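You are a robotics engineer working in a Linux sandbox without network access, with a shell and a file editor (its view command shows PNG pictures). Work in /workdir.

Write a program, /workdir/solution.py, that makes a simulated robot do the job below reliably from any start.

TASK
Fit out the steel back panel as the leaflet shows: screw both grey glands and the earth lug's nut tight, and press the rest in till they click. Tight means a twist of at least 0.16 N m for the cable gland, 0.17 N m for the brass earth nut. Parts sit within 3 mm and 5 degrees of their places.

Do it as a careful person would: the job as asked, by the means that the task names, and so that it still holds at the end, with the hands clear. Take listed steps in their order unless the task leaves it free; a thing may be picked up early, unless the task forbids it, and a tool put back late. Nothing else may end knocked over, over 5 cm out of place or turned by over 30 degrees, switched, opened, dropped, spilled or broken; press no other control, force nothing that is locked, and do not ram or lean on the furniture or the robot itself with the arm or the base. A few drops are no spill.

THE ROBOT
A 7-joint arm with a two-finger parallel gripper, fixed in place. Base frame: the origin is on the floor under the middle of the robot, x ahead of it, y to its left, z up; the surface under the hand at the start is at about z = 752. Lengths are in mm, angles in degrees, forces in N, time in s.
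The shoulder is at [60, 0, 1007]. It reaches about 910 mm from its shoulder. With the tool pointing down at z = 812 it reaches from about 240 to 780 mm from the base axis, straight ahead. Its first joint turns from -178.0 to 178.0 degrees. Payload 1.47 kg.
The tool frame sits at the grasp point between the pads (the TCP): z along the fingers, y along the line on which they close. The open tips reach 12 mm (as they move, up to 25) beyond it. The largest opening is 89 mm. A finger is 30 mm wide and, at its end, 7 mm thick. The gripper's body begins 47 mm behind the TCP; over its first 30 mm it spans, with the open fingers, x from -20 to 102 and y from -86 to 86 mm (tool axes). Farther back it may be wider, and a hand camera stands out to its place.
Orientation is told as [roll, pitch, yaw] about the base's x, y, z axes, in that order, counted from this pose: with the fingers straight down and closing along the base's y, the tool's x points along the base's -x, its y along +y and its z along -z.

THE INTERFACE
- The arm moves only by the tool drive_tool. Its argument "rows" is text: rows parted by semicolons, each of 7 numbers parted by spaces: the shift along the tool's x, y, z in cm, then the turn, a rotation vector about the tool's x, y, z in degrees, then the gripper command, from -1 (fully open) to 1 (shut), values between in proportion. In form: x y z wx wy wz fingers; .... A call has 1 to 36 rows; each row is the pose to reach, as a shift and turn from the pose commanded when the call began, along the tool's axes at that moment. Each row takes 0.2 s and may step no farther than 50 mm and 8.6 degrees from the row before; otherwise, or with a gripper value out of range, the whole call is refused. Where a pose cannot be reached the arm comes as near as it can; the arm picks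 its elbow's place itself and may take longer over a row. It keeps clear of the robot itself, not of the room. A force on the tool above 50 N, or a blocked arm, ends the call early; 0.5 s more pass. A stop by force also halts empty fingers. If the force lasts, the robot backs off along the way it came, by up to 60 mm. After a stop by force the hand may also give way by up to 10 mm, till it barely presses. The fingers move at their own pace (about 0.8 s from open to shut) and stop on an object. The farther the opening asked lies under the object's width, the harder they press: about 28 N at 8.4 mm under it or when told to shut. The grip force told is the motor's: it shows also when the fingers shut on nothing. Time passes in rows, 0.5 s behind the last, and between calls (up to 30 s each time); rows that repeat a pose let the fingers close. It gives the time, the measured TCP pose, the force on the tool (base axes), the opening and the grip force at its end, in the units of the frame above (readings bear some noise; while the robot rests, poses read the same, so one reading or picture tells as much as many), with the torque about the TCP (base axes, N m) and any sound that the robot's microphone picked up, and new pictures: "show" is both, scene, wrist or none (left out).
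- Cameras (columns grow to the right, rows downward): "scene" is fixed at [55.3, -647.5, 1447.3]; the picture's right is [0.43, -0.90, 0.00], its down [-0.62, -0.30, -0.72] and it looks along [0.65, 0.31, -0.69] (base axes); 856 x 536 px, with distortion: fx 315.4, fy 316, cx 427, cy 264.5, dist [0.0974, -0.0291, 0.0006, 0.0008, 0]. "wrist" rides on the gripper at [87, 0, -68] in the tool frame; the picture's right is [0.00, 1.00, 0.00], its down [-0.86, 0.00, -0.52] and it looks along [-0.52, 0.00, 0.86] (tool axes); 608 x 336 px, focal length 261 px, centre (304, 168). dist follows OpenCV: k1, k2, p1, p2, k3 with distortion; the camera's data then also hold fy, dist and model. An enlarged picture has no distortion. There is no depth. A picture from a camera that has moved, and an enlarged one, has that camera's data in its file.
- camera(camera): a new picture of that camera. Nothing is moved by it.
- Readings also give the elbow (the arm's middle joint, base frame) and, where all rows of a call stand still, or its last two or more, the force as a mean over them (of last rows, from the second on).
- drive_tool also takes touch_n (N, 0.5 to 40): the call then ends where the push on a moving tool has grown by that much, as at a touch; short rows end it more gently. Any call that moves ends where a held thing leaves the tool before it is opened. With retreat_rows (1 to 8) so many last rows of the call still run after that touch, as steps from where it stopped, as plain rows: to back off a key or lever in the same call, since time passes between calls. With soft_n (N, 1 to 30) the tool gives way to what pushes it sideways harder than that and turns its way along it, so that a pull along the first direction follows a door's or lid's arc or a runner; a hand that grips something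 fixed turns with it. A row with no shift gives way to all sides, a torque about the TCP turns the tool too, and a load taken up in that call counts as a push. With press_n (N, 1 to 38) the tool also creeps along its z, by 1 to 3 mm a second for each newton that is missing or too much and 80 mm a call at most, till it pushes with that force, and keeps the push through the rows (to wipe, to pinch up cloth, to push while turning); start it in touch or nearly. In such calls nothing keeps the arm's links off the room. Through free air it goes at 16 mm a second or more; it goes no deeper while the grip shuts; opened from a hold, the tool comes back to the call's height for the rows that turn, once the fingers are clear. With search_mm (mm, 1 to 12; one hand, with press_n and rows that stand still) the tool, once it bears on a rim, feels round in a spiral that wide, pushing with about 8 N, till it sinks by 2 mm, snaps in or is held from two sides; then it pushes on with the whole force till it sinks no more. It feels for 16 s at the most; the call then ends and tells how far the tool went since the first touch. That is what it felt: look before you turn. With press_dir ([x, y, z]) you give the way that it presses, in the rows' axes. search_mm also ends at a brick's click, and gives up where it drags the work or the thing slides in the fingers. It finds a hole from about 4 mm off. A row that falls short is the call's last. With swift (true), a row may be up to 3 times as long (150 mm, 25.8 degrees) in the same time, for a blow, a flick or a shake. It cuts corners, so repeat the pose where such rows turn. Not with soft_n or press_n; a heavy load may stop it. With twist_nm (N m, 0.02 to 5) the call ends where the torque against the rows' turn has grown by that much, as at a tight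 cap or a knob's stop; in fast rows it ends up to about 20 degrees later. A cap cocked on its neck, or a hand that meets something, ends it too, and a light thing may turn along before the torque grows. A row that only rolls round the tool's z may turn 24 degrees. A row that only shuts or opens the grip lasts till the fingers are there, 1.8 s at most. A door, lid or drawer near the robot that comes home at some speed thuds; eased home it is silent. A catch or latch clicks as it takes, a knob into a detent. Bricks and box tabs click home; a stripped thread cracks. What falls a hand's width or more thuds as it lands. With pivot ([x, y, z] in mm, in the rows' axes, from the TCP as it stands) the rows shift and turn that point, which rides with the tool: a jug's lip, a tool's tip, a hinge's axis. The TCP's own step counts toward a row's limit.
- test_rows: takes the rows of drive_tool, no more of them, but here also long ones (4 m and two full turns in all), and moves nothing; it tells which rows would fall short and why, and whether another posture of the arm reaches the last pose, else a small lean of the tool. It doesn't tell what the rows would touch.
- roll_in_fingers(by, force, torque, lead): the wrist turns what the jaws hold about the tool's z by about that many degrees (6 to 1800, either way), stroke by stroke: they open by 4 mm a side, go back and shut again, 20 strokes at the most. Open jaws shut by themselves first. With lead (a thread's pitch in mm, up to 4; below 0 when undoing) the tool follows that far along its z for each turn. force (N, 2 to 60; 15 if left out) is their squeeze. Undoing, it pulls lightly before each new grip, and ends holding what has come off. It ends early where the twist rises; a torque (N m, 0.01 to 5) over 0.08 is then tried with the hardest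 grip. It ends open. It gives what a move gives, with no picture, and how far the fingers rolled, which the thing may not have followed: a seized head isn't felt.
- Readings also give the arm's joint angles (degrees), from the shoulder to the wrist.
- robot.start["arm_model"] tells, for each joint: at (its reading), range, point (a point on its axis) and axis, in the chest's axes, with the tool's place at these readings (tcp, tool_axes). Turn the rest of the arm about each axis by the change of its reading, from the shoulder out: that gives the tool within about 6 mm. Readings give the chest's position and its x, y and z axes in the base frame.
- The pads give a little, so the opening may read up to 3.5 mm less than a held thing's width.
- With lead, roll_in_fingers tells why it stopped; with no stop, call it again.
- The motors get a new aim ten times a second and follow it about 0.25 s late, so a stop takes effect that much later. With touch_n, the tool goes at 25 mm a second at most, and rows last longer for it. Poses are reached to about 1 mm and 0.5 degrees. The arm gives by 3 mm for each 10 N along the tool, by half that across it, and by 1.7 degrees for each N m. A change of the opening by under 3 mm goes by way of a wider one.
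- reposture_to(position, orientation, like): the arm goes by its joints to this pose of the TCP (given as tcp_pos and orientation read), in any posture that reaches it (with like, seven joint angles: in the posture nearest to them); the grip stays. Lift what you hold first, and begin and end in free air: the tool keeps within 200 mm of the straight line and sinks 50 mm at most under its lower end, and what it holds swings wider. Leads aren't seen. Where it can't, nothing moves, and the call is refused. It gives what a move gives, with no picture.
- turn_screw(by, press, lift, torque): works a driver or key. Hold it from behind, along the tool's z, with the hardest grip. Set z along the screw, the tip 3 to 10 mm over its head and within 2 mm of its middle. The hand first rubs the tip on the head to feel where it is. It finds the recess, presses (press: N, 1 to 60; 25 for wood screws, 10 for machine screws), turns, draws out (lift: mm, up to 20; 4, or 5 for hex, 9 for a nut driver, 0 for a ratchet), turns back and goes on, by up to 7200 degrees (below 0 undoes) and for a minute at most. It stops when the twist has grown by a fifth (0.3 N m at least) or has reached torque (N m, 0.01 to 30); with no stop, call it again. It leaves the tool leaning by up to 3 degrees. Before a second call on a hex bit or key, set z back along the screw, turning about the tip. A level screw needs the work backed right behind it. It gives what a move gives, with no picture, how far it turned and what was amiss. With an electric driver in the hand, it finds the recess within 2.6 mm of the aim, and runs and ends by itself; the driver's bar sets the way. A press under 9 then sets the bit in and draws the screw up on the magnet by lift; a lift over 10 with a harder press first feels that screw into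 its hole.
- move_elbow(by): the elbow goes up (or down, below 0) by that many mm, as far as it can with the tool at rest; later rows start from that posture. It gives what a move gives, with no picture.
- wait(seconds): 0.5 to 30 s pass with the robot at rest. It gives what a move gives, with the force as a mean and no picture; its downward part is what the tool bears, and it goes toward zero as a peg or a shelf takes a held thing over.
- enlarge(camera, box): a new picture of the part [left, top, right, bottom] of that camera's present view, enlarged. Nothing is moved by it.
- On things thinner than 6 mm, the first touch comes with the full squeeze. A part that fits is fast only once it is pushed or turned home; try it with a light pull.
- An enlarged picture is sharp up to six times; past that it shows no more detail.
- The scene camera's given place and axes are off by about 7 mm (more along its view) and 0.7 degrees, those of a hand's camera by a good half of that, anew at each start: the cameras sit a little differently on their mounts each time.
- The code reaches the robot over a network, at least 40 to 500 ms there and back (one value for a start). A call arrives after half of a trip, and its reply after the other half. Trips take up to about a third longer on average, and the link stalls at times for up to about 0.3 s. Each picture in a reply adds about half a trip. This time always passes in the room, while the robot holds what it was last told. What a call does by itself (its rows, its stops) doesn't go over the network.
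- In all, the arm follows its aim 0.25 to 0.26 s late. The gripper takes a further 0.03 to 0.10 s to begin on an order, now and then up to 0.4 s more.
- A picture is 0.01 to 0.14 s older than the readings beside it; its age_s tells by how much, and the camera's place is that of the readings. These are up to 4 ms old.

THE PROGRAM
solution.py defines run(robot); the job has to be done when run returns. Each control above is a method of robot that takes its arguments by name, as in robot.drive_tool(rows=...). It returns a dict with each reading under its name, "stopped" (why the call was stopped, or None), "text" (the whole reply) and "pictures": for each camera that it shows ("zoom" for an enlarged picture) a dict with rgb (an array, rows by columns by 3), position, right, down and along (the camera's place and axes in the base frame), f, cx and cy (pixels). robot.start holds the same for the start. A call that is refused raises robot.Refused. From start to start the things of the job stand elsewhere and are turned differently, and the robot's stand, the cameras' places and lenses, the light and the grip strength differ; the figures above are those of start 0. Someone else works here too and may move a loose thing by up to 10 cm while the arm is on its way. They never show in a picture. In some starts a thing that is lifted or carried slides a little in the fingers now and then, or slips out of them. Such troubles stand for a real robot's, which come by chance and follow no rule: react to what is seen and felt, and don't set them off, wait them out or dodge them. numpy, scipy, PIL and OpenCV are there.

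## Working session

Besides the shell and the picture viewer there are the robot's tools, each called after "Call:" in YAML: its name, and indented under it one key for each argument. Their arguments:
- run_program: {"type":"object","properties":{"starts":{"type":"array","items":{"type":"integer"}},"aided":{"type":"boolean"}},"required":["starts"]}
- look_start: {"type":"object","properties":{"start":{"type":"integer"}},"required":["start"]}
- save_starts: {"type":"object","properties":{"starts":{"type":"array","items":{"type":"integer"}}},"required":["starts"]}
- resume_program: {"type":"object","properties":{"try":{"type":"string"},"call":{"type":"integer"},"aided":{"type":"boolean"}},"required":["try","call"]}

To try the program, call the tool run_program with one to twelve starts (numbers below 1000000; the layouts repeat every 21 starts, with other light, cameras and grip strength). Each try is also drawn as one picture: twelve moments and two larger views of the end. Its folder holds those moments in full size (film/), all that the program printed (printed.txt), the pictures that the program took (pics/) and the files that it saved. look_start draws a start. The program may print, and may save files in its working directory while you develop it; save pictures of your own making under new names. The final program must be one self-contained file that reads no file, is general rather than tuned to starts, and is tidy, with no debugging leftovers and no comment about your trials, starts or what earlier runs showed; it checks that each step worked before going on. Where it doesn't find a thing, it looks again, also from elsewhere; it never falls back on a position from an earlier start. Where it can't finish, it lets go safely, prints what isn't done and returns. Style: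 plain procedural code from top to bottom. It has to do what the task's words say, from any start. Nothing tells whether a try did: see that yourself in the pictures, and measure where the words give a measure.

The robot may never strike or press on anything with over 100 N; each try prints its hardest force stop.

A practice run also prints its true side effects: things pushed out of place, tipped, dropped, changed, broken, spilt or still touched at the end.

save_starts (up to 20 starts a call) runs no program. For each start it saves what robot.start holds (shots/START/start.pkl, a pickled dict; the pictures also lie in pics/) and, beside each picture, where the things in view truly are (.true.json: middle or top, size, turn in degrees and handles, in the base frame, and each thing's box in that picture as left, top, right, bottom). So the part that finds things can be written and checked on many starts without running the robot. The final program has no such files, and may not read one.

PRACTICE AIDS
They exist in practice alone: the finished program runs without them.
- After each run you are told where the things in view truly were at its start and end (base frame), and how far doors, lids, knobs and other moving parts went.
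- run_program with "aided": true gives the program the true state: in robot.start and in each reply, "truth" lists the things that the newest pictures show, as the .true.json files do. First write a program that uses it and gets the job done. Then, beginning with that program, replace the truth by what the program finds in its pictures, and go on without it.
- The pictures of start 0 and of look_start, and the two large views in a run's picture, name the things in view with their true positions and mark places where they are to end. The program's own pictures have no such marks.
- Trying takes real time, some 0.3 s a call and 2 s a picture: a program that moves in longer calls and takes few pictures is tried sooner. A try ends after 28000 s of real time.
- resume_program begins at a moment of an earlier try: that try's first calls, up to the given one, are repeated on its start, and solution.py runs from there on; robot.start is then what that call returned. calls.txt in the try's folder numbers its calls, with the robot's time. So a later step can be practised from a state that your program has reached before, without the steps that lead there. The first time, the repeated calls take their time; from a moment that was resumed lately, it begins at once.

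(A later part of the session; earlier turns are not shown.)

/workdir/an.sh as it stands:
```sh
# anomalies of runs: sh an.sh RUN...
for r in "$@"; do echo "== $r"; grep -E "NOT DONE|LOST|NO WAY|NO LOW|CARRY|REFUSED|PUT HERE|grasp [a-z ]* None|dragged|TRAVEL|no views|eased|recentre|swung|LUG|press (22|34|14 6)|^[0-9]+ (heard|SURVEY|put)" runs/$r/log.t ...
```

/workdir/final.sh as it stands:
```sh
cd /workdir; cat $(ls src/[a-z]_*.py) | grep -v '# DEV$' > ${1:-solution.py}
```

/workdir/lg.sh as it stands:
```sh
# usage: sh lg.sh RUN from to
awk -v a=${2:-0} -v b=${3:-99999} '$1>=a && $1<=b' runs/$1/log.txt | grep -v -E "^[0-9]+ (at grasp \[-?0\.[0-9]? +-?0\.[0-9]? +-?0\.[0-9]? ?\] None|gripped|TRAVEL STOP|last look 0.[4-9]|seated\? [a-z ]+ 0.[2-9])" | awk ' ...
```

Call:
run_program:
  starts: [49,64,68,47,25,0]
  aided: true

```text
start 49: the program ran to its end; ended at 1098 s after 489 calls; force stops 0; side effects: none; picture: runs/038_start49/film.png
truly, at the start (base frame, mm): earth lug middle [571.0, -136.0, 767.0], turned -98.0 degrees; rubber buffer middle [296.0, 562.0, 750.0], turned -169.0 degrees; rubber buffer middle [661.0, 416.0, 750.0], turned 94.0 degrees; rubber buffer middle [383.0, 407.0, 758.0], turned 52.0 degrees; rubber buffer middle [379.0, 599.0, 750.0], turned -49.0 degrees; stepped grommet middle [298.0, 199.0, 752.0], turned -72.0 degrees; stepped grommet middle [309.0, 261.0, 752.0], turned 70.0 degrees; stepped grommet middle [574.0, 615.0, 752.0], turned -29.0 degrees; cable clip middle [626.0, 131.0, 751.0], turned 76.0 degrees; cable clip middle [444.0, -164.0, 760.0], turned 1.0 degrees; cable clip middle [297.0, -44.0, 751.0], turned 15.0 degrees; vent grille middle [301.0, 481.0, 748.0], turned -3.0 degrees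; green signal lamp middle [521.0, -335.0, 754.0], turned 134.0 degrees; red signal lamp middle [332.0, 151.0, 754.0], turned 91.0 degrees; cable gland middle [310.0, -92.0, 758.0], turned 20.0 degrees; cable gland middle [327.0, 40.0, 758.0], turned -123.0 degrees
truly, at the end (base frame, mm): earth lug middle [475.0, 290.0, 774.0], turned -90.0 degrees; rubber buffer middle [296.0, 562.0, 750.0], turned -169.0 degrees; rubber buffer middle [661.0, 416.0, 750.0], turned 94.0 degrees; rubber buffer middle [383.0, 407.0, 758.0], turned 52.0 degrees; rubber buffer middle [379.0, 599.0, 750.0], turned -49.0 degrees; stepped grommet middle [298.0, 199.0, 752.0], turned -72.0 degrees; stepped grommet middle [309.0, 261.0, 752.0], turned 70.0 degrees; stepped grommet middle [574.0, 615.0, 752.0], turned -29.0 degrees; cable clip middle [626.0, 131.0, 751.0], turned 76.0 degrees; cable clip middle [444.0, -164.0, 760.0], turned 1.0 degrees; cable clip middle [297.0, -44.0, 751.0], turned 15.0 degrees; vent grille middle [301.0, 481.0, 748.0], turned -3.0 degrees; green signal lamp middle [521.0, -335.0, 754.0], turned 134.0 degrees; red signal lamp middle [332.0, 151.0, 754.0], turned 91.0 degrees; cable gland middle [413.0, 38.0, 780.0], turned 60.0 degrees; cable gland middle [413.0, 102.0, 780.0], turned 159.0 degrees
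The panel is fitted out.

start 64: the program ran to its end; ended at 978 s after 501 calls; force stops 0; side effects: none; picture: runs/038_start64/film.png
truly, at the start (base frame, mm): earth lug middle [709.0, 168.0, 767.0], turned -45.0 degrees; rubber buffer middle [157.0, 329.0, 750.0], turned 75.0 degrees; rubber buffer middle [136.0, 594.0, 750.0], turned 133.0 degrees; rubber buffer middle [377.0, 686.0, 750.0], turned -172.0 degrees; rubber buffer middle [190.0, 425.0, 758.0], turned 16.0 degrees; stepped grommet middle [494.0, 479.0, 752.0], turned 108.0 degrees; stepped grommet middle [431.0, 528.0, 752.0], turned 25.0 degrees; stepped grommet middle [225.0, 322.0, 752.0], turned 71.0 degrees; cable clip middle [818.0, 35.0, 751.0], turned 169.0 degrees; cable clip middle [782.0, 229.0, 751.0], turned 120.0 degrees; cable clip middle [605.0, -84.0, 751.0], turned 173.0 degrees; vent grille middle [265.0, 598.0, 757.0], turned -45.0 degrees; green signal lamp middle [545.0, -42.0, 754.0], turned -144.0 degrees; red signal lamp middle [677.0, -120.0, 754.0], turned -177.0 degrees; cable gland middle [481.0, 23.0, 758.0], turned 21.0 degrees; cable gland middle [354.0, 141.0, 758.0], turned -135.0 degrees
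truly, at the end (base frame, mm): earth lug middle [343.0, 401.0, 774.0], turned -45.0 degrees; rubber buffer middle [157.0, 329.0, 750.0], turned 75.0 degrees; rubber buffer middle [136.0, 594.0, 750.0], turned 133.0 degrees; rubber buffer middle [377.0, 686.0, 750.0], turned -172.0 degrees; rubber buffer middle [190.0, 425.0, 758.0], turned 16.0 degrees; stepped grommet middle [494.0, 479.0, 752.0], turned 108.0 degrees; stepped grommet middle [431.0, 528.0, 752.0], turned 25.0 degrees; stepped grommet middle [225.0, 322.0, 752.0], turned 71.0 degrees; cable clip middle [818.0, 35.0, 751.0], turned 169.0 degrees; cable clip middle [605.0, -84.0, 751.0], turned 173.0 degrees; vent grille middle [265.0, 598.0, 757.0], turned -45.0 degrees; green signal lamp middle [545.0, -42.0, 754.0], turned -144.0 degrees; red signal lamp middle [677.0, -120.0, 754.0], turned -177.0 degrees; cable gland middle [432.0, 223.0, 780.0], turned 45.0 degrees; cable gland middle [477.0, 178.0, 780.0], turned -135.0 degrees; brass earth nut middle [332.0, 410.0, 781.0], turned -78.0 degrees
The panel is fitted out.

start 68: the program ran to its end; ended at 1188 s after 572 calls; force stops 0; side effects: none; picture: runs/038_start68/film.png
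truly, at the start (base frame, mm): earth lug middle [344.0, -462.0, 767.0], turned -135.0 degrees; rubber buffer middle [518.0, 27.0, 750.0], turned 136.0 degrees; rubber buffer middle [748.0, 218.0, 750.0], turned -63.0 degrees; rubber buffer middle [388.0, -59.0, 750.0], turned 26.0 degrees; rubber buffer middle [804.0, 63.0, 750.0], turned 58.0 degrees; stepped grommet middle [543.0, 129.0, 752.0], turned 52.0 degrees; stepped grommet middle [597.0, 172.0, 752.0], turned -112.0 degrees; stepped grommet middle [697.0, 196.0, 752.0], turned 158.0 degrees; cable clip middle [205.0, -231.0, 751.0], turned -3.0 degrees; cable clip middle [187.0, -522.0, 751.0], turned -98.0 degrees; cable clip middle [391.0, -522.0, 751.0], turned -124.0 degrees; vent grille middle [774.0, -18.0, 757.0], turned -135.0 degrees; green signal lamp middle [209.0, -600.0, 754.0], turned 35.0 degrees; red signal lamp middle [359.0, -566.0, 754.0], turned -54.0 degrees; cable gland middle [576.0, -316.0, 758.0], turned -134.0 degrees; cable gland middle [33.0, -389.0, 758.0], turned 26.0 degrees
truly, at the end (base frame, mm): earth lug middle [578.0, -95.0, 774.0], turned -134.0 degrees; rubber buffer middle [518.0, 27.0, 750.0], turned 136.0 degrees; rubber buffer middle [388.0, -59.0, 750.0], turned 26.0 degrees; rubber buffer middle [804.0, 63.0, 750.0], turned 58.0 degrees; stepped grommet middle [543.0, 129.0, 752.0], turned 52.0 degrees; stepped grommet middle [597.0, 172.0, 752.0], turned -112.0 degrees; stepped grommet middle [697.0, 196.0, 752.0], turned 158.0 degrees; cable clip middle [205.0, -231.0, 751.0], turned -3.0 degrees; cable clip middle [187.0, -522.0, 751.0], turned -98.0 degrees; cable clip middle [391.0, -522.0, 751.0], turned -124.0 degrees; vent grille middle [774.0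, -18.0, 757.0], turned -135.0 degrees; green signal lamp middle [209.0, -600.0, 754.0], turned 35.0 degrees; red signal lamp middle [359.0, -566.0, 754.0], turned -54.0 degrees; cable gland middle [400.0, -184.0, 780.0], turned -166.0 degrees; cable gland middle [354.0, -230.0, 780.0], turned 61.0 degrees; brass earth nut middle [587.0, -85.0, 781.0], turned 138.0 degrees
The panel is fitted out.

start 47: the program ran to its end; ended at 877 s after 316 calls; force stops 0; side effects: none; picture: runs/038_start47/film.png
truly, at the start (base frame, mm): earth lug middle [344.0, -462.0, 767.0], turned -135.0 degrees; rubber buffer middle [518.0, 27.0, 750.0], turned 136.0 degrees; rubber buffer middle [748.0, 218.0, 750.0], turned -63.0 degrees; rubber buffer middle [388.0, -59.0, 750.0], turned 26.0 degrees; rubber buffer middle [804.0, 63.0, 750.0], turned 58.0 degrees; stepped grommet middle [543.0, 129.0, 752.0], turned 52.0 degrees; stepped grommet middle [597.0, 172.0, 752.0], turned -112.0 degrees; stepped grommet middle [697.0, 196.0, 752.0], turned 158.0 degrees; cable clip middle [205.0, -231.0, 751.0], turned -3.0 degrees; cable clip middle [187.0, -522.0, 751.0], turned -98.0 degrees; cable clip middle [391.0, -522.0, 751.0], turned -124.0 degrees; vent grille middle [774.0, -18.0, 757.0], turned -135.0 degrees; green signal lamp middle [209.0, -600.0, 754.0], turned 35.0 degrees; red signal lamp middle [359.0, -566.0, 754.0], turned -54.0 degrees; cable gland middle [576.0, -316.0, 758.0], turned -134.0 degrees; cable gland middle [33.0, -389.0, 758.0], turned 26.0 degrees
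truly, at the end (base frame, mm): earth lug middle [577.0, -95.0, 774.0], turned -135.0 degrees; rubber buffer middle [518.0, 27.0, 750.0], turned 136.0 degrees; rubber buffer middle [748.0, 218.0, 750.0], turned -63.0 degrees; rubber buffer middle [388.0, -59.0, 750.0], turned 26.0 degrees; rubber buffer middle [804.0, 63.0, 750.0], turned 58.0 degrees; stepped grommet middle [543.0, 129.0, 752.0], turned 52.0 degrees; stepped grommet middle [597.0, 172.0, 752.0], turned -112.0 degrees; stepped grommet middle [697.0, 196.0, 752.0], turned 158.0 degrees; cable clip middle [205.0, -231.0, 751.0], turned -3.0 degrees; cable clip middle [187.0, -522.0, 751.0], turned -98.0 degrees; cable clip middle [391.0, -522.0, 751.0], turned -124.0 degrees; vent grille middle [774.0, -18.0, 757.0], turned -135.0 degrees; green signal lamp middle [209.0, -600.0, 754.0], turned 35.0 degrees; red signal lamp middle [359.0, -566.0, 754.0], turned -54.0 degrees; cable gland middle [400.0, -184.0, 780.0], turned 135.0 degrees; cable gland middle [354.0, -230.0, 780.0], turned -8.0 degrees
The panel is fitted out.

start 25: the program ran to its end; ended at 848 s after 355 calls; force stops 0; side effects: none; picture: runs/038_start25/film.png
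truly, at the start (base frame, mm): earth lug middle [620.0, -233.0, 767.0], turned -90.0 degrees; rubber buffer middle [353.0, 86.0, 750.0], turned 169.0 degrees; rubber buffer middle [343.0, 207.0, 750.0], turned -72.0 degrees; rubber buffer middle [369.0, 497.0, 750.0], turned 110.0 degrees; rubber buffer middle [530.0, 488.0, 750.0], turned -94.0 degrees; stepped grommet middle [574.0, 503.0, 752.0], turned 180.0 degrees; stepped grommet middle [341.0, 277.0, 752.0], turned 124.0 degrees; stepped grommet middle [607.0, 382.0, 755.0], turned 123.0 degrees; cable clip middle [374.0, -326.0, 748.0], turned 128.0 degrees; cable clip middle [381.0, -188.0, 751.0], turned 135.0 degrees; cable clip middle [474.0, -385.0, 751.0], turned 61.0 degrees; vent grille middle [751.0, 322.0, 748.0], turned 67.0 degrees; green signal lamp middle [708.0, -303.0, 754.0], turned -66.0 degrees; red signal lamp middle [355.0, 44.0, 754.0], turned -122.0 degrees; cable gland middle [672.0, 7.0, 758.0], turned 16.0 degrees; cable gland middle [588.0, -385.0, 753.0], turned -9.0 degrees
truly, at the end (base frame, mm): earth lug middle [525.0, 191.0, 774.0], turned -90.0 degrees; rubber buffer middle [353.0, 86.0, 750.0], turned 169.0 degrees; rubber buffer middle [343.0, 207.0, 750.0], turned -72.0 degrees; rubber buffer middle [369.0, 497.0, 750.0], turned 110.0 degrees; rubber buffer middle [530.0, 488.0, 750.0], turned -94.0 degrees; stepped grommet middle [574.0, 503.0, 752.0], turned 180.0 degrees; stepped grommet middle [341.0, 277.0, 752.0], turned 124.0 degrees; stepped grommet middle [607.0, 382.0, 755.0], turned 123.0 degrees; cable clip middle [374.0, -326.0, 748.0], turned 128.0 degrees; cable clip middle [381.0, -188.0, 751.0], turned 135.0 degrees; cable clip middle [474.0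, -385.0, 751.0], turned 61.0 degrees; vent grille middle [751.0, 322.0, 748.0], turned 67.0 degrees; green signal lamp middle [708.0, -303.0, 754.0], turned -66.0 degrees; red signal lamp middle [355.0, 44.0, 754.0], turned -122.0 degrees; cable gland middle [463.0, 2.0, 780.0], turned -120.0 degrees; cable gland middle [463.0, -62.0, 780.0], turned 120.0 degrees
The panel is fitted out.

start 0: the program ran to its end; ended at 1098 s after 423 calls; force stops 0; side effects: none; picture: runs/038_start0/film.png
truly, at the start (base frame, mm): earth lug middle [570.0, -83.0, 767.0], turned -90.0 degrees; rubber buffer middle [574.0, 610.0, 750.0], turned -172.0 degrees; rubber buffer middle [295.0, 516.0, 750.0], turned -77.0 degrees; rubber buffer middle [656.0, 485.0, 750.0], turned 167.0 degrees; rubber buffer middle [298.0, 567.0, 750.0], turned 2.0 degrees; stepped grommet middle [614.0, 308.0, 755.0], turned -106.0 degrees; stepped grommet middle [456.0, 647.0, 752.0], turned 127.0 degrees; stepped grommet middle [472.0, 421.0, 764.0], turned -169.0 degrees; cable clip middle [315.0, 159.0, 751.0], turned 51.0 degrees; cable clip middle [316.0, -185.0, 751.0], turned 45.0 degrees; cable clip middle [613.0, -109.0, 751.0], turned -1.0 degrees; vent grille middle [298.0, 337.0, 748.0], turned -64.0 degrees; green signal lamp middle [301.0, -16.0, 754.0], turned -25.0 degrees; red signal lamp middle [611.0, 97.0, 754.0], turned -141.0 degrees; cable gland middle [617.0, -156.0, 758.0], turned -99.0 degrees; cable gland middle [769.0, -112.0, 758.0], turned -24.0 degrees
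truly, at the end (base frame, mm): earth lug middle [475.0, 340.0, 774.0], turned -90.0 degrees; rubber buffer middle [295.0, 516.0, 750.0], turned -77.0 degrees; rubber buffer middle [656.0, 485.0, 750.0], turned 167.0 degrees; rubber buffer middle [298.0, 567.0, 750.0], turned 2.0 degrees; stepped grommet middle [614.0, 308.0, 755.0], turned -106.0 degrees; stepped grommet middle [456.0, 647.0, 752.0], turned 127.0 degrees; stepped grommet middle [472.0, 421.0, 764.0], turned -169.0 degrees; cable clip middle [315.0, 159.0, 751.0], turned 51.0 degrees; cable clip middle [316.0, -185.0, 751.0], turned 45.0 degrees; cable clip middle [613.0, -109.0, 751.0], turned -1.0 degrees; vent grille middle [298.0, 337.0, 748.0], turned -64.0 degrees; green signal lamp middle [301.0, -16.0, 754.0], turned -25.0 degrees; red signal lamp middle [611.0, 97.0, 754.0], turned -141.0 degrees; cable gland middle [413.0, 152.0, 780.0], turned 0.0 degrees; cable gland middle [413.0, 88.0, 780.0], turned 0.0 degrees; brass earth nut middle [475.0, 355.0, 781.0], turned 109.0 degrees
The panel is fitted out.
```

```bash
cd /workdir && cp sol_v034.py solution.py; for d in runs/038_*; do echo == $d; grep -E " roll |pull up|LUG|DONE|FORCED|heard|LOST|recentre|swung" $d/log.txt | sed -e "s/stopped: the twist at the wrist rose to the torque asked for/TORQUE/" -e "s/the torque grew by.*/GREW/" -e "s/ others.*//" -e 's/  */ /g' | cut -c1-150; echo lugtries $(grep -c " lug \[" $d/log.txt); done
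```

```text
== runs/038_start0
339 roll [112.8 -62.4 64.9] ['fingers rolled: 1040.0', 'strokes: 7']
360 roll [112.4 -62.5 64.7] ['fingers rolled: 21.0', 'strokes: 2', 'TORQUE']
366 pull up 0.34 10 25.2 27.8 [0.1, -0.5, 0.3] [0.01, -0.01, -0.09] 13.7 ['stopped in row 12: GREW
370 DONE gland []
427 recentre [-7.7 -0.1 0.1]
498 roll [ 48.3 -61.5 65.8] ['fingers rolled: 1030.0', 'strokes: 7']
520 roll [ 48.3 -61.5 65.9] ['fingers rolled: 31.0', 'strokes: 2', 'TORQUE']
530 pull up 0.34 10 25.4 27.5 [-0.2, 0.0, 0.1] [0.0, -0.02, -0.11] -36.0 ['stopped in row 12: GREW
534 DONE gland []
600 DONE lug []
610 LUG 0.6 [0.57 0.64] [np.float64(0.01599819821615256)]
869 roll [-154.7 0. 70. ] ['fingers rolled: 1100.0', 'strokes: 7']
945 roll [-154.7 0.4 67.1] ['fingers rolled: 1021.0', 'strokes: 8', 'TORQUE']
957 pull up 0.25 4 23.4 27.8 [-1.3, -1.2, 0.9] [0.02, 0.0, 0.03] 68.4 ['stopped in row 8: GREW
961 DONE nut []
971 LUG 0.8 [0.34 0.25] [np.float64(0.01599819821615256)]
981 LUG 0.8 [0.24 0.37] [np.float64(0.01599819821615256)]
1004 roll [-1.547e+02 -1.000e-01 6.870e+01] ['fingers rolled: -150.0', 'strokes: 2']
1017 LUG 0.5 [0.47 0.41] [np.float64(0.01599819821615256)]
1039 swung [1.1, 0.6, -3.4] 11.8
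1071 roll [-155.2 0.2 68.3] ['fingers rolled: 114.0', 'strokes: 3', 'TORQUE']
1082 pull up 0.25 4 23.4 28.0 [-1.2, -1.0, -0.3] [0.0, -0.01, -0.06] 64.6 ['stopped in row 8: GREW
1095 LUG 0.3 [0.44 0.31] [np.float64(0.01599819821615256)]
1095 FORCED ALIGN True
1098 heard [] cpu 35
lugtries 3
== runs/038_start25
248 roll [112.6 -61.9 65.5] ['fingers rolled: 1060.0', 'strokes: 7']
268 roll [112.4 -61.7 65.4] ['fingers rolled: 2.0', 'strokes: 2', 'TORQUE']
277 pull up 0.34 10 25.3 20.7 [0.0, 0.0, 0.4] [0.01, 0.0, -0.15] -8.0 ['stopped in row 12: GREW
280 DONE gland []
415 roll [ 48.3 -61.5 65.6] ['fingers rolled: 1060.0', 'strokes: 7']
435 roll [ 48.2 -61. 65.7] ['fingers rolled: 2.0', 'strokes: 2', 'TORQUE']
444 pull up 0.34 10 25.4 21.1 [0.4, -0.3, 0.5] [0.03, 0.0, -0.1] 0.6 ['stopped in row 12: GREW
448 DONE gland []
516 DONE lug []
523 LUG -0.1 [0.61 0.56] [np.float64(0.006742234858279517)]
632 roll [-154.7 0.4 72.6] ['fingers rolled: 1070.0', 'strokes: 7']
691 roll [-154.4 0.3 71. ] ['fingers rolled: 930.0', 'strokes: 6']
691 recentre [ 0.3 -0.6 2.5]
725 roll [-1.547e+02 1.000e-01 6.830e+01] ['fingers rolled: 183.0', 'strokes: 4', 'TORQUE']
732 pull up 0.25 5 23.8 21.0 [-0.1, 0.2, 0.2] [0.07, 0.0, 0.05] 20.1 ['stopped in row 8: GREW
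735 DONE nut []
743 LUG 0.0 [0.45 0.48] [np.float64(0.006742234858279517)]
750 LUG 0.1 [0.48 0.44] [np.float64(0.006742234858279517)]
769 roll [-154.7 0.8 68.8] ['fingers rolled: -150.0', 'strokes: 2']
780 LUG 0.1 [0.47 0.42] [np.float64(0.006742234858279517)]
796 swung [0.1, -1.1, -0.1] 12.0
827 roll [-154.7 0.5 68.6] ['fingers rolled: 132.0', 'strokes: 3', 'TORQUE']
835 pull up 0.25 4 23.6 20.8 [-0.6, -0.3, -0.1] [0.01, -0.03, -0.03] 79.5 ['stopped in row 8: GREW
846 LUG 0.5 [0.39 0.24] [np.float64(0.006742234858279517)]
846 FORCED ALIGN True
848 heard [] cpu 32
lugtries 4
== runs/038_start47
208 roll [111.3 -62.4 67.6] ['fingers rolled: 1050.0', 'strokes: 7']
208 recentre [0.2 0.8 1.6]
238 roll [111.4 -62.2 65.6] ['fingers rolled: 105.0', 'strokes: 3', 'TORQUE']
248 pull up 0.34 7 25.2 22.4 [0.1, 0.1, 0.1] [-0.04, -0.02, -0.06] 31.2 ['stopped in row 9: GREW
251 DONE gland []
381 roll [ 47.2 -62.6 65.8] ['fingers rolled: 1030.0', 'strokes: 7']
403 roll [ 47.1 -62.4 65.6] ['fingers rolled: 31.0', 'strokes: 2', 'TORQUE']
412 pull up 0.34 10 25.3 21.5 [-0.1, 0.2, -0.8] [0.01, -0.01, -0.03] -42.9 ['stopped in row 12: GREW
416 DONE gland []
492 DONE lug []
500 LUG -0.2 [0.62 0.62] [np.float64(0.05239219932451533)]
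566 recentre [ 1.4 -0.1 -3.1]
631 roll [-155.6 -0.7 70.8] ['fingers rolled: 1050.0', 'strokes: 7']
700 roll [-155.9 -0.2 68.1] ['fingers rolled: 1110.0', 'strokes: 7']
719 roll [-155.9 -0.2 67.6] ['fingers rolled: 2.0', 'strokes: 2', 'TORQUE']
732 pull up 0.25 37 23.7 21.9 [1.0, -0.2, 0.3] [-0.01, -0.05, 0.0] 48.9 ['stopped in row 25: GREW
736 DONE nut []
745 LUG 0.0 [0.44 0.39] [np.float64(0.05239219932451533)]
754 LUG 0.0 [0.4 0.44] [np.float64(0.05239219932451533)]
774 roll [-155.6 -0.9 68.8] ['fingers rolled: -150.0', 'strokes: 2']
786 LUG 0.0 [0.42 0.44] [np.float64(0.05239219932451533)]
807 swung [-0.3, 0.3, -0.9] 12.1
839 roll [-1.556e+02 -1.000e-01 6.880e+01] ['fingers rolled: 115.0', 'strokes: 3', 'TORQUE']
856 pull up 0.25 60 22.9 21.6 [-2.0, 2.5, 0.4] [0.05, 0.03, 0.05] 128.4 []
862 pull up 0.19 3 23.1 22.1 [0.4, -0.1, -0.1] [0.07, 0.04, -0.11] 76.2 ['stopped in row 8: GREW
875 LUG 0.4 [0.35 0.24] [np.float64(0.05239219932451533)]
875 FORCED ALIGN True
876 heard [] cpu 21
lugtries 5
== runs/038_start49
221 recentre [-0.3 -0.7 1.6]
289 roll [112.5 -61.2 64.7] ['fingers rolled: 1050.0', 'strokes: 7']
310 roll [112.3 -60.8 64.8] ['fingers rolled: 11.0', 'strokes: 2', 'TORQUE']
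316 pull up 0.34 11 25.1 19.5 [0.7, -0.9, 1.3] [0.01, 0.0, -0.01] 7.4 ['stopped in row 12: GREW
320 DONE gland []
513 roll [ 48.7 -61.5 70.2] ['fingers rolled: 1040.0', 'strokes: 7']
513 recentre [ 0.5 -0.7 4.2]
542 roll [ 48.4 -61.3 65. ] ['fingers rolled: 129.0', 'strokes: 3', 'TORQUE']
554 pull up 0.34 10 25.4 19.5 [1.0, -0.5, 0.3] [0.0, 0.03, -0.03] 97.9 ['stopped in row 12: GREW
558 DONE gland []
632 DONE lug []
641 LUG 0.5 [0.61 0.65] [np.float64(0.07814377290839047)]
680 LOST 0.0 [247. 12. 137.] None
841 roll [-154.8 0.9 69.8] ['fingers rolled: 1050.0', 'strokes: 7']
917 roll [-154.7 0.4 66.1] ['fingers rolled: 1071.0', 'strokes: 8', 'TORQUE']
934 pull up 0.25 60 23.1 20.2 [2.8, 1.8, 0.2] [0.03, -0.04, 0.07] 120.6 []
945 pull up 0.19 3 23.3 19.6 [0.2, -0.2, -0.3] [0.0, 0.02, -0.04] 68.7 ['stopped in row 8: GREW
949 DONE nut []
957 LUG 0.9 [0.34 0.25] [np.float64(0.07814377290839047)]
965 LUG 0.8 [0.26 0.39] [np.float64(0.07814377290839047)]
990 roll [-154.8 0.6 68.2] ['fingers rolled: -150.0', 'strokes: 2']
1002 LUG 0.3 [0.48 0.41] [np.float64(0.07814377290839047)]
1024 swung [0.4, 1.8, 4.1] 11.8
1056 roll [-155. 0.2 68.7] ['fingers rolled: 115.0', 'strokes: 3', 'TORQUE']
1072 pull up 0.25 60 23.3 19.8 [2.3, -0.2, 0.7] [0.02, -0.05, 0.09] 127.4 []
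1085 pull up 0.19 3 23.1 20.0 [0.0, -0.2, 0.5] [0.05, 0.03, -0.01] 74.8 ['stopped in row 8: GREW
1096 LUG 0.2 [0.35 0.27] [np.float64(0.07814377290839047)]
1096 FORCED ALIGN True
1098 heard [] cpu 37
lugtries 4
== runs/038_start64
185 roll [112.8 -63. 66.3] ['fingers rolled: 1070.0', 'strokes: 8', 'TORQUE']
192 pull up 0.34 8 25.2 19.4 [-1.1, -0.2, -0.4] [0.02, 0.02, -0.01] 90.5 ['stopped in row 11: GREW
195 DONE gland []
333 roll [ 47.8 -62.8 65.2] ['fingers rolled: 1021.0', 'strokes: 8', 'TORQUE']
341 pull up 0.34 10 25.2 20.4 [-0.7, 0.0, -0.5] [0.01, 0.0, -0.02] 108.9 ['stopped in row 12: GREW
345 DONE gland []
424 DONE lug []
432 LUG 0.1 [0.64 0.65] [np.float64(0.0328111579139545)]
511 LOST 0.3 [-462. -78. 61.] None
739 roll [-154.6 -0. 72.9] ['fingers rolled: 1100.0', 'strokes: 7']
739 recentre [ 0.3 -0.3 1.9]
818 roll [-154.8 -1.1 68.5] ['fingers rolled: 1031.0', 'strokes: 8', 'TORQUE']
835 pull up 0.25 60 23.3 19.8 [-1.3, -1.4, 0.3] [-0.1, 0.08, 0.07] 110.7 []
844 pull up 0.19 3 23.2 20.2 [-0.7, -1.2, 0.9] [-0.01, 0.05, 0.02] 57.1 ['stopped in row 8: GREW
847 DONE nut []
854 LUG 0.1 [0.37 0.27] [np.float64(0.0328111579139545)]
861 LUG 0.1 [0.28 0.35] [np.float64(0.0328111579139545)]
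883 roll [-155.3 -2.4 68.7] ['fingers rolled: -150.0', 'strokes: 2']
893 LUG -0.1 [0.33 0.42] [np.float64(0.0328111579139545)]
911 swung [-0.3, -0.4, -0.8] 12.0
940 roll [-154.9 -1.4 67.8] ['fingers rolled: 132.0', 'strokes: 3', 'TORQUE']
956 pull up 0.25 60 23.7 19.7 [-1.6, -0.2, -0.1] [-0.03, -0.01, 0.09] 141.7 []
967 pull up 0.19 4 23.2 19.4 [-0.7, -0.6, 0.1] [-0.03, -0.03, -0.02] 89.1 ['stopped in row 8: GREW
977 LUG 0.7 [0.58 0.36] [np.float64(0.0328111579139545)]
977 FORCED ALIGN True
978 heard [] cpu 40
lugtries 7
== runs/038_start68
243 roll [111.4 -62.3 66.4] ['fingers rolled: 1040.0', 'strokes: 7']
264 roll [111.5 -62.3 66.7] ['fingers rolled: 41.0', 'strokes: 2', 'TORQUE']
270 pull up 0.34 10 24.9 27.9 [-0.1, -0.2, -1.2] [-0.02, 0.01, -0.13] -37.3 ['stopped in row 12: GREW
274 DONE gland []
325 LOST 0.0 [ 36. 6. 136.] None
559 roll [ 47. -62.2 66.1] ['fingers rolled: 1030.0', 'strokes: 7']
581 roll [ 47.5 -62.5 65.4] ['fingers rolled: 31.0', 'strokes: 2', 'TORQUE']
589 pull up 0.34 10 25.3 28.2 [-0.7, -0.3, -0.5] [0.01, -0.02, -0.17] -42.3 ['stopped in row 12: GREW
592 DONE gland []
662 DONE lug []
670 LUG 0.2 [0.68 0.65] [np.float64(0.10316675125409347)]
708 LOST 0.3 [461. -55. 111.] None
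914 recentre [ 2.5 1. -1.2]
978 roll [-155.5 -0.8 71.5] ['fingers rolled: 1050.0', 'strokes: 7']
1054 roll [-155.8 -0.4 68.2] ['fingers rolled: 1071.0', 'strokes: 8', 'TORQUE']
1063 pull up 0.25 4 22.9 28.1 [0.7, 1.6, 0.4] [0.0, -0.02, -0.04] 70.2 ['stopped in row 8: GREW
1067 DONE nut []
1075 LUG 0.2 [0.37 0.25] [np.float64(0.10316675125409347)]
1083 LUG 0.2 [0.25 0.39] [np.float64(0.10316675125409347)]
1106 roll [-156.4 -1.9 68.3] ['fingers rolled: -150.0', 'strokes: 2']
1118 LUG -0.1 [0.37 0.43] [np.float64(0.10316675125409347)]
1135 swung [-2.6, -1.0, 0.3] 12.0
1168 roll [-156. -0.8 67.9] ['fingers rolled: 115.0', 'strokes: 3', 'TORQUE']
1175 pull up 0.25 3 23.4 28.3 [0.9, 1.0, 0.1] [0.01, 0.04, -0.03] 73.3 ['stopped in row 8: GREW
1186 LUG 1.2 [0.35 0.25] [np.float64(1.1031667512540935)]
1186 FORCED ALIGN True
1188 heard [] cpu 56
lugtries 4
```

```bash
cd /workdir && sh final.sh /tmp/new.py && sed -n 246,700p /tmp/new.py
```

```text
        return follow(joined([S.aim, *zip(places[1:], axes[1:])]))
    return not take(reply, (places[-1], axes[-1]))["stopped"]


# ---------------------------------------------------------------- what stands in the way

def cells(uv):
    """Columns and rows of bench places in a height map."""
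    return np.clip(np.rint(uv[..., :2] - MAP_CORNER), 0, np.array(MAP_SHAPE[::-1]) - 1).astype(np.int32)


def height_at(heights, uv):
    column, row = np.moveaxis(cells(np.asarray(uv)), -1, 0)
    return heights[row, column]


def over(box, uv, margin=0):
    """Whether bench places lie over a fixed shape, or within a margin of it."""
    return np.all((uv[..., :2] + margin >= box[0:4:2]) & (uv[..., :2] - margin <= box[1:4:2]), -1)


def draw_ground():
    """The height map of all that is fixed."""
    heights = np.zeros(MAP_SHAPE, np.float32)
    for u0, u1, v0, v1, h in JIG + BOARDS + [LUG_REST] + POCKETS + ROOM:
        cv2.rectangle(heights, *cells(np.array([[u0, v0], [u1, v1]])).tolist(), float(h), -1)
    for holes, floor in ((NESTS, NEST_FLOOR), (HOLES, PLATE_TOP)):
        for u, v, width in holes:
            cv2.circle(heights, cells(np.array([u, v])).tolist(), int(width / 2), floor, -1)
    return heights


def map_places(origin, yaw):
    """Every cell's place along and behind a front edge, given by its middle and its turn."""
    v, u = np.indices(MAP_SHAPE, np.float32) + (MAP_CORNER - origin)[::-1, None, None].astype(np.float32)
    cos, sin = np.cos(np.radians(yaw)), np.sin(np.radians(yaw))
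    return u * cos + v * sin, v * cos - u * sin


def draw_part(heights, part):
    for points in outline_of(part):
        hull = cv2.convexHull(cells(points))
        left, top, width, height = cv2.boundingRect(hull)
        patch = heights[top:top + height, left:left + width]
        cover = cv2.fillConvexPoly(np.zeros_like(patch), hull - [left, top], float(points[:, 2].max()))
        np.maximum(patch, cover, out=patch)


def grow(heights, margin):
    return cv2.dilate(heights, cv2.getStructuringElement(cv2.MORPH_ELLIPSE, (2 * margin + 1,) * 2))


def update_world(target=None):
    """Height maps of all but a target part (what is known exactly, all, and that grown), and one for travel."""
    others = [part for part in S.parts if part.solid and part is not target]
    S.exact = np.maximum(S.ground, S.furniture)
    for part in others:
        if part.kind:
            draw_part(S.exact, part)
    S.heights = S.exact.copy()
    for part in others:
        if not part.kind:
            draw_part(S.heights, part)
    S.grown = [grow(S.heights, margin) for margin in MARGINS]
    S.room = S.heights.copy()
    if target is not None:
        draw_part(S.room, target)
    S.room = grow(S.room, MARGINS[-1])


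def outline_of(part):
    """A part's convex pieces in the bench frame; a wide post while its pose isn't known."""
    if part.kind:
        return [to_bench(part.p + piece @ part.R.T) for piece in KINDS[part.kind].pieces]
    return [to_bench(part.p) + ring(60 if part.width > 45 else 21, 22)]


def box_points(xs, ys, zs, spacing):
    """Points all over the faces of a box."""
    grid = np.stack(np.meshgrid(*[np.linspace(a, b, int(np.ceil(abs(b - a) / spacing)) + 1)
                                  for a, b in (xs, ys, zs)], indexing="ij"), -1)
    inner = np.zeros(grid.shape[:3], bool)
    inner[1:-1, 1:-1, 1:-1] = True
    return grid[~inner]


def hand_points(opening):
    """Points on the fingers and on the rest of the hand, in the tool frame."""
    y, z = opening / 2, tip_reach(opening)
    finger = np.vstack([box_points((-15, 15), (y, y + 7), (z - 12, z), 3.5),
                        box_points((-15, 15), (y, y + 7), (z - 38, z - 16), 7),
                        box_points((-8, 8), (y + 12.5, y + 12.5), (z - 42, z - 8), 5)])
    link = np.vstack([box_points((-13, 13), (min(y + out, 86),) * 2, (z - back - 12, z - back), 13)
                      for out, back in ((14, 42), (26, 50), (38, 59), (49, 67))])
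    body = np.vstack([link, link * [1, -1, 1], box_points((-20, 30), (-51, 51), (-90, -47), 15),
                      box_points((-38, 38), (-45, 45), (-240, -100), 20),
                      box_points((-55, -31), (-17, 17), (-117, -81), 12),
                      box_points((45, 110), (-35, 35), (-105, -60), 15)])
    return np.vstack([finger, finger * [1, -1, 1]]), body


def gap(p, R, points, heights):
    """For each pose, the least height of points in the tool frame over a height map."""
    least = np.empty(len(p))
    for first in range(0, len(p), 200):
        batch = slice(first, first + 200)
        places = to_bench(p[batch])[:, None] + points @ (R[batch].transpose(0, 2, 1) @ S.axes)
        least[batch] = (places[..., 2] - height_at(heights, places)).min(1)
    return least


def in_sight(points, eyes):
    """Whether nothing in the height map stands between points and eyes."""
    start = to_bench(points)
    way = unit(to_bench(eyes) - start)
    steps = np.array([1.5, 3, 5, 8, 12, 17, 24, 33, 45, 60, 85, 120, 160])
    places = start[..., None, :] + way[..., None, :] * steps[:, None]
    return (places[..., 2] > height_at(S.exact, places)).all(-1)


def arm_clear(q):
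    """Whether the wrist and the forearm stay off the room, for rows of joint angles."""
    joints = to_bench(forward(q)[3])
    middles = np.stack([joints[:, 6], joints[:, 5], 0.7 * joints[:, 5] + 0.3 * joints[:, 3]], 1)
    places = middles[:, :, None] + np.vstack([ring(62, -25, 10), ring(35, -62, 6)])
    return (places[..., 2] > height_at(S.room, places)).all((1, 2))


def headroom(p, R, above=12.0):
    """How far the hand as it is now, with what it holds, could sink at poses and still have room to pass."""
    fingers, body = hand_points(S.opening if S.held is None else S.reply["opening"])
    if S.held is not None:
        fingers = np.vstack([fingers, S.held.p + KINDS[S.held.kind].points @ S.held.R.T])
    return np.minimum(gap(p, R, fingers[::3], S.room) - above, gap(p, R, body, S.room) - 4)


def sweep(q0, q1):
    """Postures close together along the way by the joints from one to another."""
    return np.linspace(q0, q1, int(np.abs(q1 - q0)[:6].max() / 1.5 + abs(q1 - q0)[6] / 10) + 2)


def passable(q0, q1, here=None):
    """Whether the way between two postures is clear; the hand may leave a cramped pose here."""
    way = sweep(q0, q1)
    p, R = forward(way)[:2]
    clear = (headroom(p, R) > 0) & arm_clear(way)
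    if here:
        clear |= (np.linalg.norm(p - here[0], axis=1) + 3 * turn_between(R, here[1]) < 25) & (p[:, 2] > p[0, 2] - 1)
    return clear.all()


def ways_out(p, R, q, here=None):
    """Postures above and beside a pose that are reached from it in the clear, each with its cost."""
    inward = unit((S.shoulder - p) * [1, 1, 0])
    sides = [0 * Z, 50 * inward, -60 * inward, -70 * S.axes[:, 1], 140 * inward]
    offsets = np.array([rise * Z + side for rise in (25, 60, 120, 200, 300) for side in sides])
    stops, fine = inverse(p + offsets, np.tile(R, (len(offsets), 1, 1)))
    costs = np.linalg.norm(offsets * [0.6, 0.6, 1], axis=1)
    return [(0, q)] + [(cost, stop) for cost, stop in zip(costs[fine], stops[fine]) if passable(q, stop, here)]


def track(ends):
    """The corners of a short way over the bench that keeps off its edge, its hollows and what stands high."""
    stops = np.stack(np.meshgrid(np.arange(-550, 551, 50), np.arange(-130, 251, 40)), -1).reshape(-1, 2)
    stops = np.vstack([to_bench(ends)[:, :2], stops[np.linalg.norm(on_bench(*stops.T) - S.shoulder, axis=1) < 720]])
    places = np.linspace(stops[:, None], stops, 30)
    beside = height_at(ndimage.maximum_filter(S.furniture, 221), places)  # within the hand's span
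    risk = (6 * ramp(places[..., 1], 0, MAT[2]) + 8 * over(WINDOW, places, 35) + 3 * over(POCKETS[0], places, 25)
            + height_at(S.room, places) / 60 + 4 * ramp(beside, 80, 240))
    costs = (1 + risk.mean(0)) * np.linalg.norm(stops[:, None] - stops, axis=2) + 15
    onward, corners = dijkstra(costs, indices=1, return_predecessors=True)[1], [0]
    while corners[-1] != 1:
        corners.append(onward[corners[-1]])
    return on_bench(*stops[corners].T)


def low_way(p, R, goal):
    """Rows that carry a load to a pose close over the bench; none where the arm can't keep to such a way."""
    start, ends = np.array(S.reply["joint angles"]), np.array([S.aim[0], p])
    corners = track(ends)
    lengths = np.r_[0, np.cumsum(np.linalg.norm(np.diff(corners, axis=0), axis=1))]
    way = np.linspace(start, goal, max(len(sweep(start, goal)), int(lengths[-1] / 11)))
    places = np.stack([np.interp(np.linspace(0, lengths[-1], len(way)), lengths, values) for values in corners.T], 1)
    axes = turns = forward(way)[1]
    apart = np.linalg.norm(places[:, None, :2] - places[:, :2], axis=2)
    for _ in range(2):
        least = places[:, 2] - headroom(places, axes)
        least[[0, -1]] = np.maximum(least[[0, -1]], ends[:, 2])
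        places[:, 2] = (least - np.maximum(apart - 20, 0) / 2).max(1)
        q = steer(way, places, turns)
        reached, axes = forward(q)[:2]
    if np.abs(reached - places).max() > 2 or not (within_range(q) & arm_clear(q) & (headroom(places, axes) > -2)).all():
        return []
    poses = list(zip(places, axes))
    return joined([S.aim, poses[0], *poses[::2], poses[-1], (p, R), (p, R), (p, R)])


def travel(p, R):
    """Goes to a pose in free air by the lowest clear way: with a load by rows, else by the joints."""
    (goal,), (reachable,) = inverse(p, R)
    if not reachable:
        return False
    if S.held is not None:
        if not follow(low_way(p, R, goal)):
            shift(50 * Z, 15)
            return False
        if np.linalg.norm(S.p - p) < 3 and turn_between(S.R, R) < 1.5:
            return True
    start, here = np.array(S.reply["joint angles"]), (S.p, S.R)
    stops = [start, goal]
    if not passable(start, goal, here):
        pairs = product(ways_out(*here, start, here), ways_out(p, R, goal))
        pairs = sorted(pairs, key=lambda ends: ends[0][0] + ends[1][0])
        stops = next(([start, a, b, goal] for (_, a), (_, b) in pairs if passable(a, b, here)), None)
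    if stops is None:
        return False
    for a, b in zip(stops, stops[1:]):
        if a is b:
            continue
        for q in np.linspace(a, b, int(np.abs(b - a)[:6].max() / 65) + 2)[1:]:
            if not reposture(q):
                return False
    return np.linalg.norm(S.p - p) < 15 and turn_between(S.R, R) < 5 and follow([(p, R)])


# ---------------------------------------------------------------- the hand camera

def corrected(picture, mount):
    """A picture whose camera data are put right by the mount's shift and turn."""
    axes = Rotation.from_matrix(np.array([picture[k] for k in ("right", "down", "along")]).T).as_matrix()
    return SimpleNamespace(given=picture, rgb=picture.get("rgb"), f=picture["f"],
                           centre=np.array([picture["cx"], picture["cy"]]) - 0.5,
                           at=picture["position"] + axes @ mount[:3],
                           axes=axes @ Rotation.from_rotvec(mount[3:], degrees=True).as_matrix())


def camera_at(p, R):
    """The hand camera as it would stand at a tool pose."""
    right, down, along = (R @ CAMERA_AXES).T
    return corrected(dict(position=p + R @ CAMERA_AT, right=right, down=down, along=along,
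                          f=FOCAL, cx=WIDTH / 2, cy=HEIGHT / 2), S.mount)


def project(view, points):
    local = (points - view.at) @ view.axes
    return view.centre + view.f * local[..., :2] / np.maximum(local[..., 2:], 1)


def rays(view, pixels):
    flat = (np.asarray(pixels, float) - view.centre) / view.f
    return np.concatenate([flat, np.ones_like(flat[..., :1])], -1) @ view.axes.T


def hit_level(view, pixels, z):
    """Where the rays through pixels meet a level plane."""
    way = rays(view, pixels)
    return view.at + way * (z - view.at[2]) / np.minimum(way[..., 2:], -0.02)


def sample(image, pixels, border=0):
    """An image's values at an array (rows by columns by 2) of pixel places."""
    return cv2.remap(image, np.clip(pixels, -9, 2000).astype(np.float32), None, cv2.INTER_LINEAR,
                     borderValue=(border,) * 4)


def zoom(times, pixel):
    """An enlarged picture round a pixel of the hand camera's present view."""
    half = np.array([WIDTH, HEIGHT]) / 2 / np.clip(times, 1, 6)
    middle = np.clip(pixel, half, [WIDTH, HEIGHT] - half)
    box = [int(round(edge)) for edge in np.r_[middle - half, middle + half]]
    return corrected(S.robot.enlarge(camera="wrist", box=box)["pictures"]["zoom"], S.mount)


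def zoom_on(point, span):
    """An enlarged picture of a point, about span mm high."""
    view = camera_at(S.p, S.R)
    depth = (point - view.at) @ view.axes[:, 2]
    return zoom(HEIGHT * depth / (FOCAL * span), project(view, point))


def view_pose(eye, target, yaw, row=101):
    """The tool pose with the camera at eye and the target in the given row of its picture."""
    R = turn(Z, yaw) @ DOWN
    R = swing(R @ CAMERA_AXES @ [0, (row - HEIGHT / 2) / FOCAL, 1], target - eye) @ R
    return eye - R @ CAMERA_AT, R


def viewpoints(target, count, distance=195, slants=(42, 54, 28), variety=0.0):
    """Tool poses from which the hand camera sees a point from well apart.

    Earlier slants are liked better; variety is the weight given to turning the tool differently.
    """
    poses, eyes, costs = [], [], []
    for bearing in range(0, 360, 20):
        for rank, slant in enumerate(slants):
            eye = target + distance * turn(Z, bearing) @ turn(Y, slant) @ Z
            for spin in (0, -50, 50, -110, 110, 180):
                poses.append(view_pose(eye, target, bearing + 180 + spin, 140))
                eyes.append(eye)
                costs.append(7 * rank + abs(spin) / 10)
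    p, R, eyes = np.array([pose[0] for pose in poses]), np.array([pose[1] for pose in poses]), np.array(eyes)
    q, usable = inverse(p, R)
    usable &= (headroom(p, R, 20) > 0) & arm_clear(q)
    hidden = 15 * ~in_sight(target - 8 * Z, eyes) + 100 * ~in_sight(target + 8 * Z, eyes)
    costs = np.array(costs) + hidden + 1000 * ~usable
    apart, now, chosen = np.full(len(p), 60 + 200 * variety), np.array(S.reply["joint angles"]), []
    for _ in range(count):
        best = np.argmin(costs - apart + np.abs(q - now).sum(1) / 25)
        if usable[best]:
            chosen.append((p[best], R[best]))
        turned = turn_between(R, R[best]) / 2 + angle(R[:, :, 2], R[best, :, 2])
        apart, now = np.minimum(apart, angle(eyes - target, eyes[best] - target) + variety * turned), q[best]
    return chosen


# ---------------------------------------------------------------- finding the panel

def dark_spots(view):
    """Pixel places and areas of small dark spots on a bright ground."""
    grey = view.rgb.mean(2).astype(np.float32)
    ground = cv2.morphologyEx(grey, cv2.MORPH_CLOSE, np.ones((21, 21), np.uint8))
    _, _, stats, middles = cv2.connectedComponentsWithStats(
        ((grey < 0.68 * ground) & (ground > 90)).astype(np.uint8))
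    width, height, area = stats[:, 2:].T
    keep = (area >= 5) & (area < 300) & (area > 0.6 * width * height)
    keep &= np.maximum(width, height) < 2.2 * np.minimum(width, height)
    return middles[keep], area[keep]


def match_panel(view):
    """Sets the bench frame from the panel's holes, if the picture shows their pattern."""
    pixels, areas = dark_spots(view)
    if len(pixels) < 8:
        return False
    level = view.at[2] - 480
    seen = hit_level(view, pixels, level)
    widths = 2 * np.sqrt(areas / np.pi) * ((seen - view.at) @ view.axes[:, 2]) / view.f
    spots, holes = seen[:, 0] + 1j * seen[:, 1], HOLES[:, 0] + 1j * HOLES[:, 1]
    one, other = np.nonzero(~np.eye(len(spots), dtype=bool))
    best = (0, None)
    for a, b in ((0, 2), (1, 3), (2, 4), (0, 4), (1, 8), (3, 9)):
        factor = (spots[one] - spots[other]) / (holes[a] - holes[b])
        fits = (np.abs(np.abs(factor) - 1) < 0.25) & (widths[one] > 11) & (widths[other] > 9)
        placed = spots[one][fits, None] + factor[fits, None] * (holes - holes[a])
        gaps = np.abs(placed[..., None] - spots)
        scores = np.clip(1.5 - gaps.min(2) / 4, 0, 1).sum(1)
        if len(scores) and scores.max() > best[0]:
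            best = (scores.max(), gaps[scores.argmax()])
    if best[0] < 8.5:
        return False
    used = best[1].min(1) < 5
    (factor, middle), *_ = np.linalg.lstsq(np.c_[holes[used], np.ones(used.sum())],
                                           spots[best[1].argmin(1)[used]], rcond=None)
    top = view.at + (np.array([middle.real, middle.imag, level]) - view.at) / abs(factor)
    S.origin, S.axes = top - PANEL_TOP * Z, turn(Z, np.degrees(np.angle(factor)))
    return True


def pattern_shift(view):
    """How far along u and v the panel's holes show from where they are expected."""
    u, v = np.meshgrid(np.arange(-215.0, 216), np.arange(-130.0, 131))
    grey = sample(view.rgb, project(view, on_bench(u, v, PANEL_TOP))).mean(2).astype(np.float32)
    ground = cv2.morphologyEx(grey, cv2.MORPH_CLOSE, np.ones((27, 27), np.uint8))
    pattern = sum(np.hypot(u - a, v - b) < width / 2 for a, b, width in HOLES)[30:-30, 30:-30]
    match = cv2.matchTemplate((ground - grey) / (ground + 30), np.float32(pattern), cv2.TM_CCORR)
    return np.array(cv2.minMaxLoc(match)[3]) - 30


def hole_pixels(view, slack):
    """Which of the panel's holes a picture shows clearly, and at which pixels."""
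    found = []
    for k, (u, v, width) in enumerate(HOLES + [*pattern_shift(view), 0]):
        half = width / 2 + slack
        du, dv = np.meshgrid(*[np.arange(-half, half, 0.3)] * 2)
        patch = sample(view.rgb, project(view, on_bench(u + du, v + dv, PANEL_TOP))).mean(2)
        rim = np.r_[patch[0], patch[-1], patch[:, 0], patch[:, -1]]
        ground, floor = np.median(rim), np.percentile(patch, 4)
        dark = np.clip((0.8 - (patch - floor) / max(ground - floor, 1)) / 0.5, 0, 1)
        area = dark.sum() * 0.3 ** 2 / (np.pi * width ** 2 / 4)
        if rim.min() > 0.72 * ground and floor < 0.5 * ground and 0.75 < area < 1.35:
            middle = on_bench(u + np.average(du, weights=dark), v + np.average(dv, weights=dark), PANEL_TOP)
            found.append((k, project(view, middle)))
    return found


def calibrate(views):
    """Fits the camera's mount and the bench frame to the holes; returns the mean miss in mm."""
    def misses(x):
        axes, out = turn(Z, x[9]), [0.01 * x[:3], 0.1 * x[3:6]]
        for view, found in zip(views, seen):
            holes = np.c_[HOLES[[k for k, _ in found], :2], np.zeros(len(found))] @ axes.T + x[6:9]
            pixels = np.reshape([pixel for _, pixel in found], (-1, 2))
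            out.append((hit_level(corrected(view.given, x[:6]), pixels, x[8]) - holes)[:, :2].ravel())
        return np.concatenate(out)

    for slack in (9, 6, 5):
        seen = [hole_pixels(corrected(view.given, S.mount), slack) for view in views]
        if sum(len(found) >= 3 for found in seen) < 6:
            return np.inf
        yaw = np.degrees(np.arctan2(S.axes[1, 0], S.axes[0, 0]))
        fit = least_squares(misses, np.r_[S.mount, S.origin + PANEL_TOP * Z, yaw], loss="soft_l1", f_scale=0.3)
        S.mount, S.origin, S.axes = fit.x[:6], fit.x[6:9] - PANEL_TOP * Z, turn(Z, fit.x[9])
    return np.abs(fit.fun[6:]).mean()


def bench_yaw():
    """The tool's yaw at which the hand camera stands on the wall's side."""
    return np.degrees(np.arctan2(S.axes[1, 1], S.axes[0, 1])) + 180


def locate_panel():
    """Looks round from high up for the panel, then measures it and the camera's mount."""
    first = azimuth(S.p) / 2
    for bearing in first + np.array([0, -35, 35, -70, 70, 0, -15, 15, -105, 105]):
        eye = S.shoulder + turn(Z, bearing) @ [500, 0, 250]
        if not reposture(inverse(*view_pose(eye, eye - Z, bearing + 180, 125))[0][0]):
            continue
        set_fingers(FULL_OPENING)
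        if not match_panel(zoom(1, [0, 0])):
            continue
        views = []
        for u, count, distance in ((0, 3, 360), (-80, 3, 220), (80, 3, 220)):
            middle = on_bench(u, -10, PANEL_TOP)
            for pose in viewpoints(middle, count, distance, (30, 12), 1.0):
                if travel(*pose):
                    views.append(zoom_on(middle, 230))
        if calibrate(views) < 0.4:
            return True
    return False


def overview(stations):
    """Two wide pictures from each station, given as the bench place that it looks at."""
    views = []
    for u, v in stations:
        target, eye = on_bench(u, v), on_bench(u, v, 490)
        out = (eye - S.shoulder) * [1, 1, 0]
        eye += unit(out) * np.clip(np.linalg.norm(out), 340, 600) - out
        if travel(*view_pose(eye, target, bench_yaw())):
            views += [zoom(1.66, [column, 0]) for column in (0, WIDTH)]
    return views


# ---------------------------------------------------------------- the parts' shapes
# A part's frame has its origin at the tip of the stem and z up along it.

def ring(radius, z, sides=32):
    turns = np.arange(sides) * 2 * np.pi / sides
    return np.c_[radius * np.cos(turns), radius * np.sin(turns), np.full(sides, float(z))]


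def oblong(length, width, z):
    return np.array([[x * length / 2, y * width / 2, z] for x, y in ((1, 1), (-1, 1), (-1, -1), (1, -1))])
```

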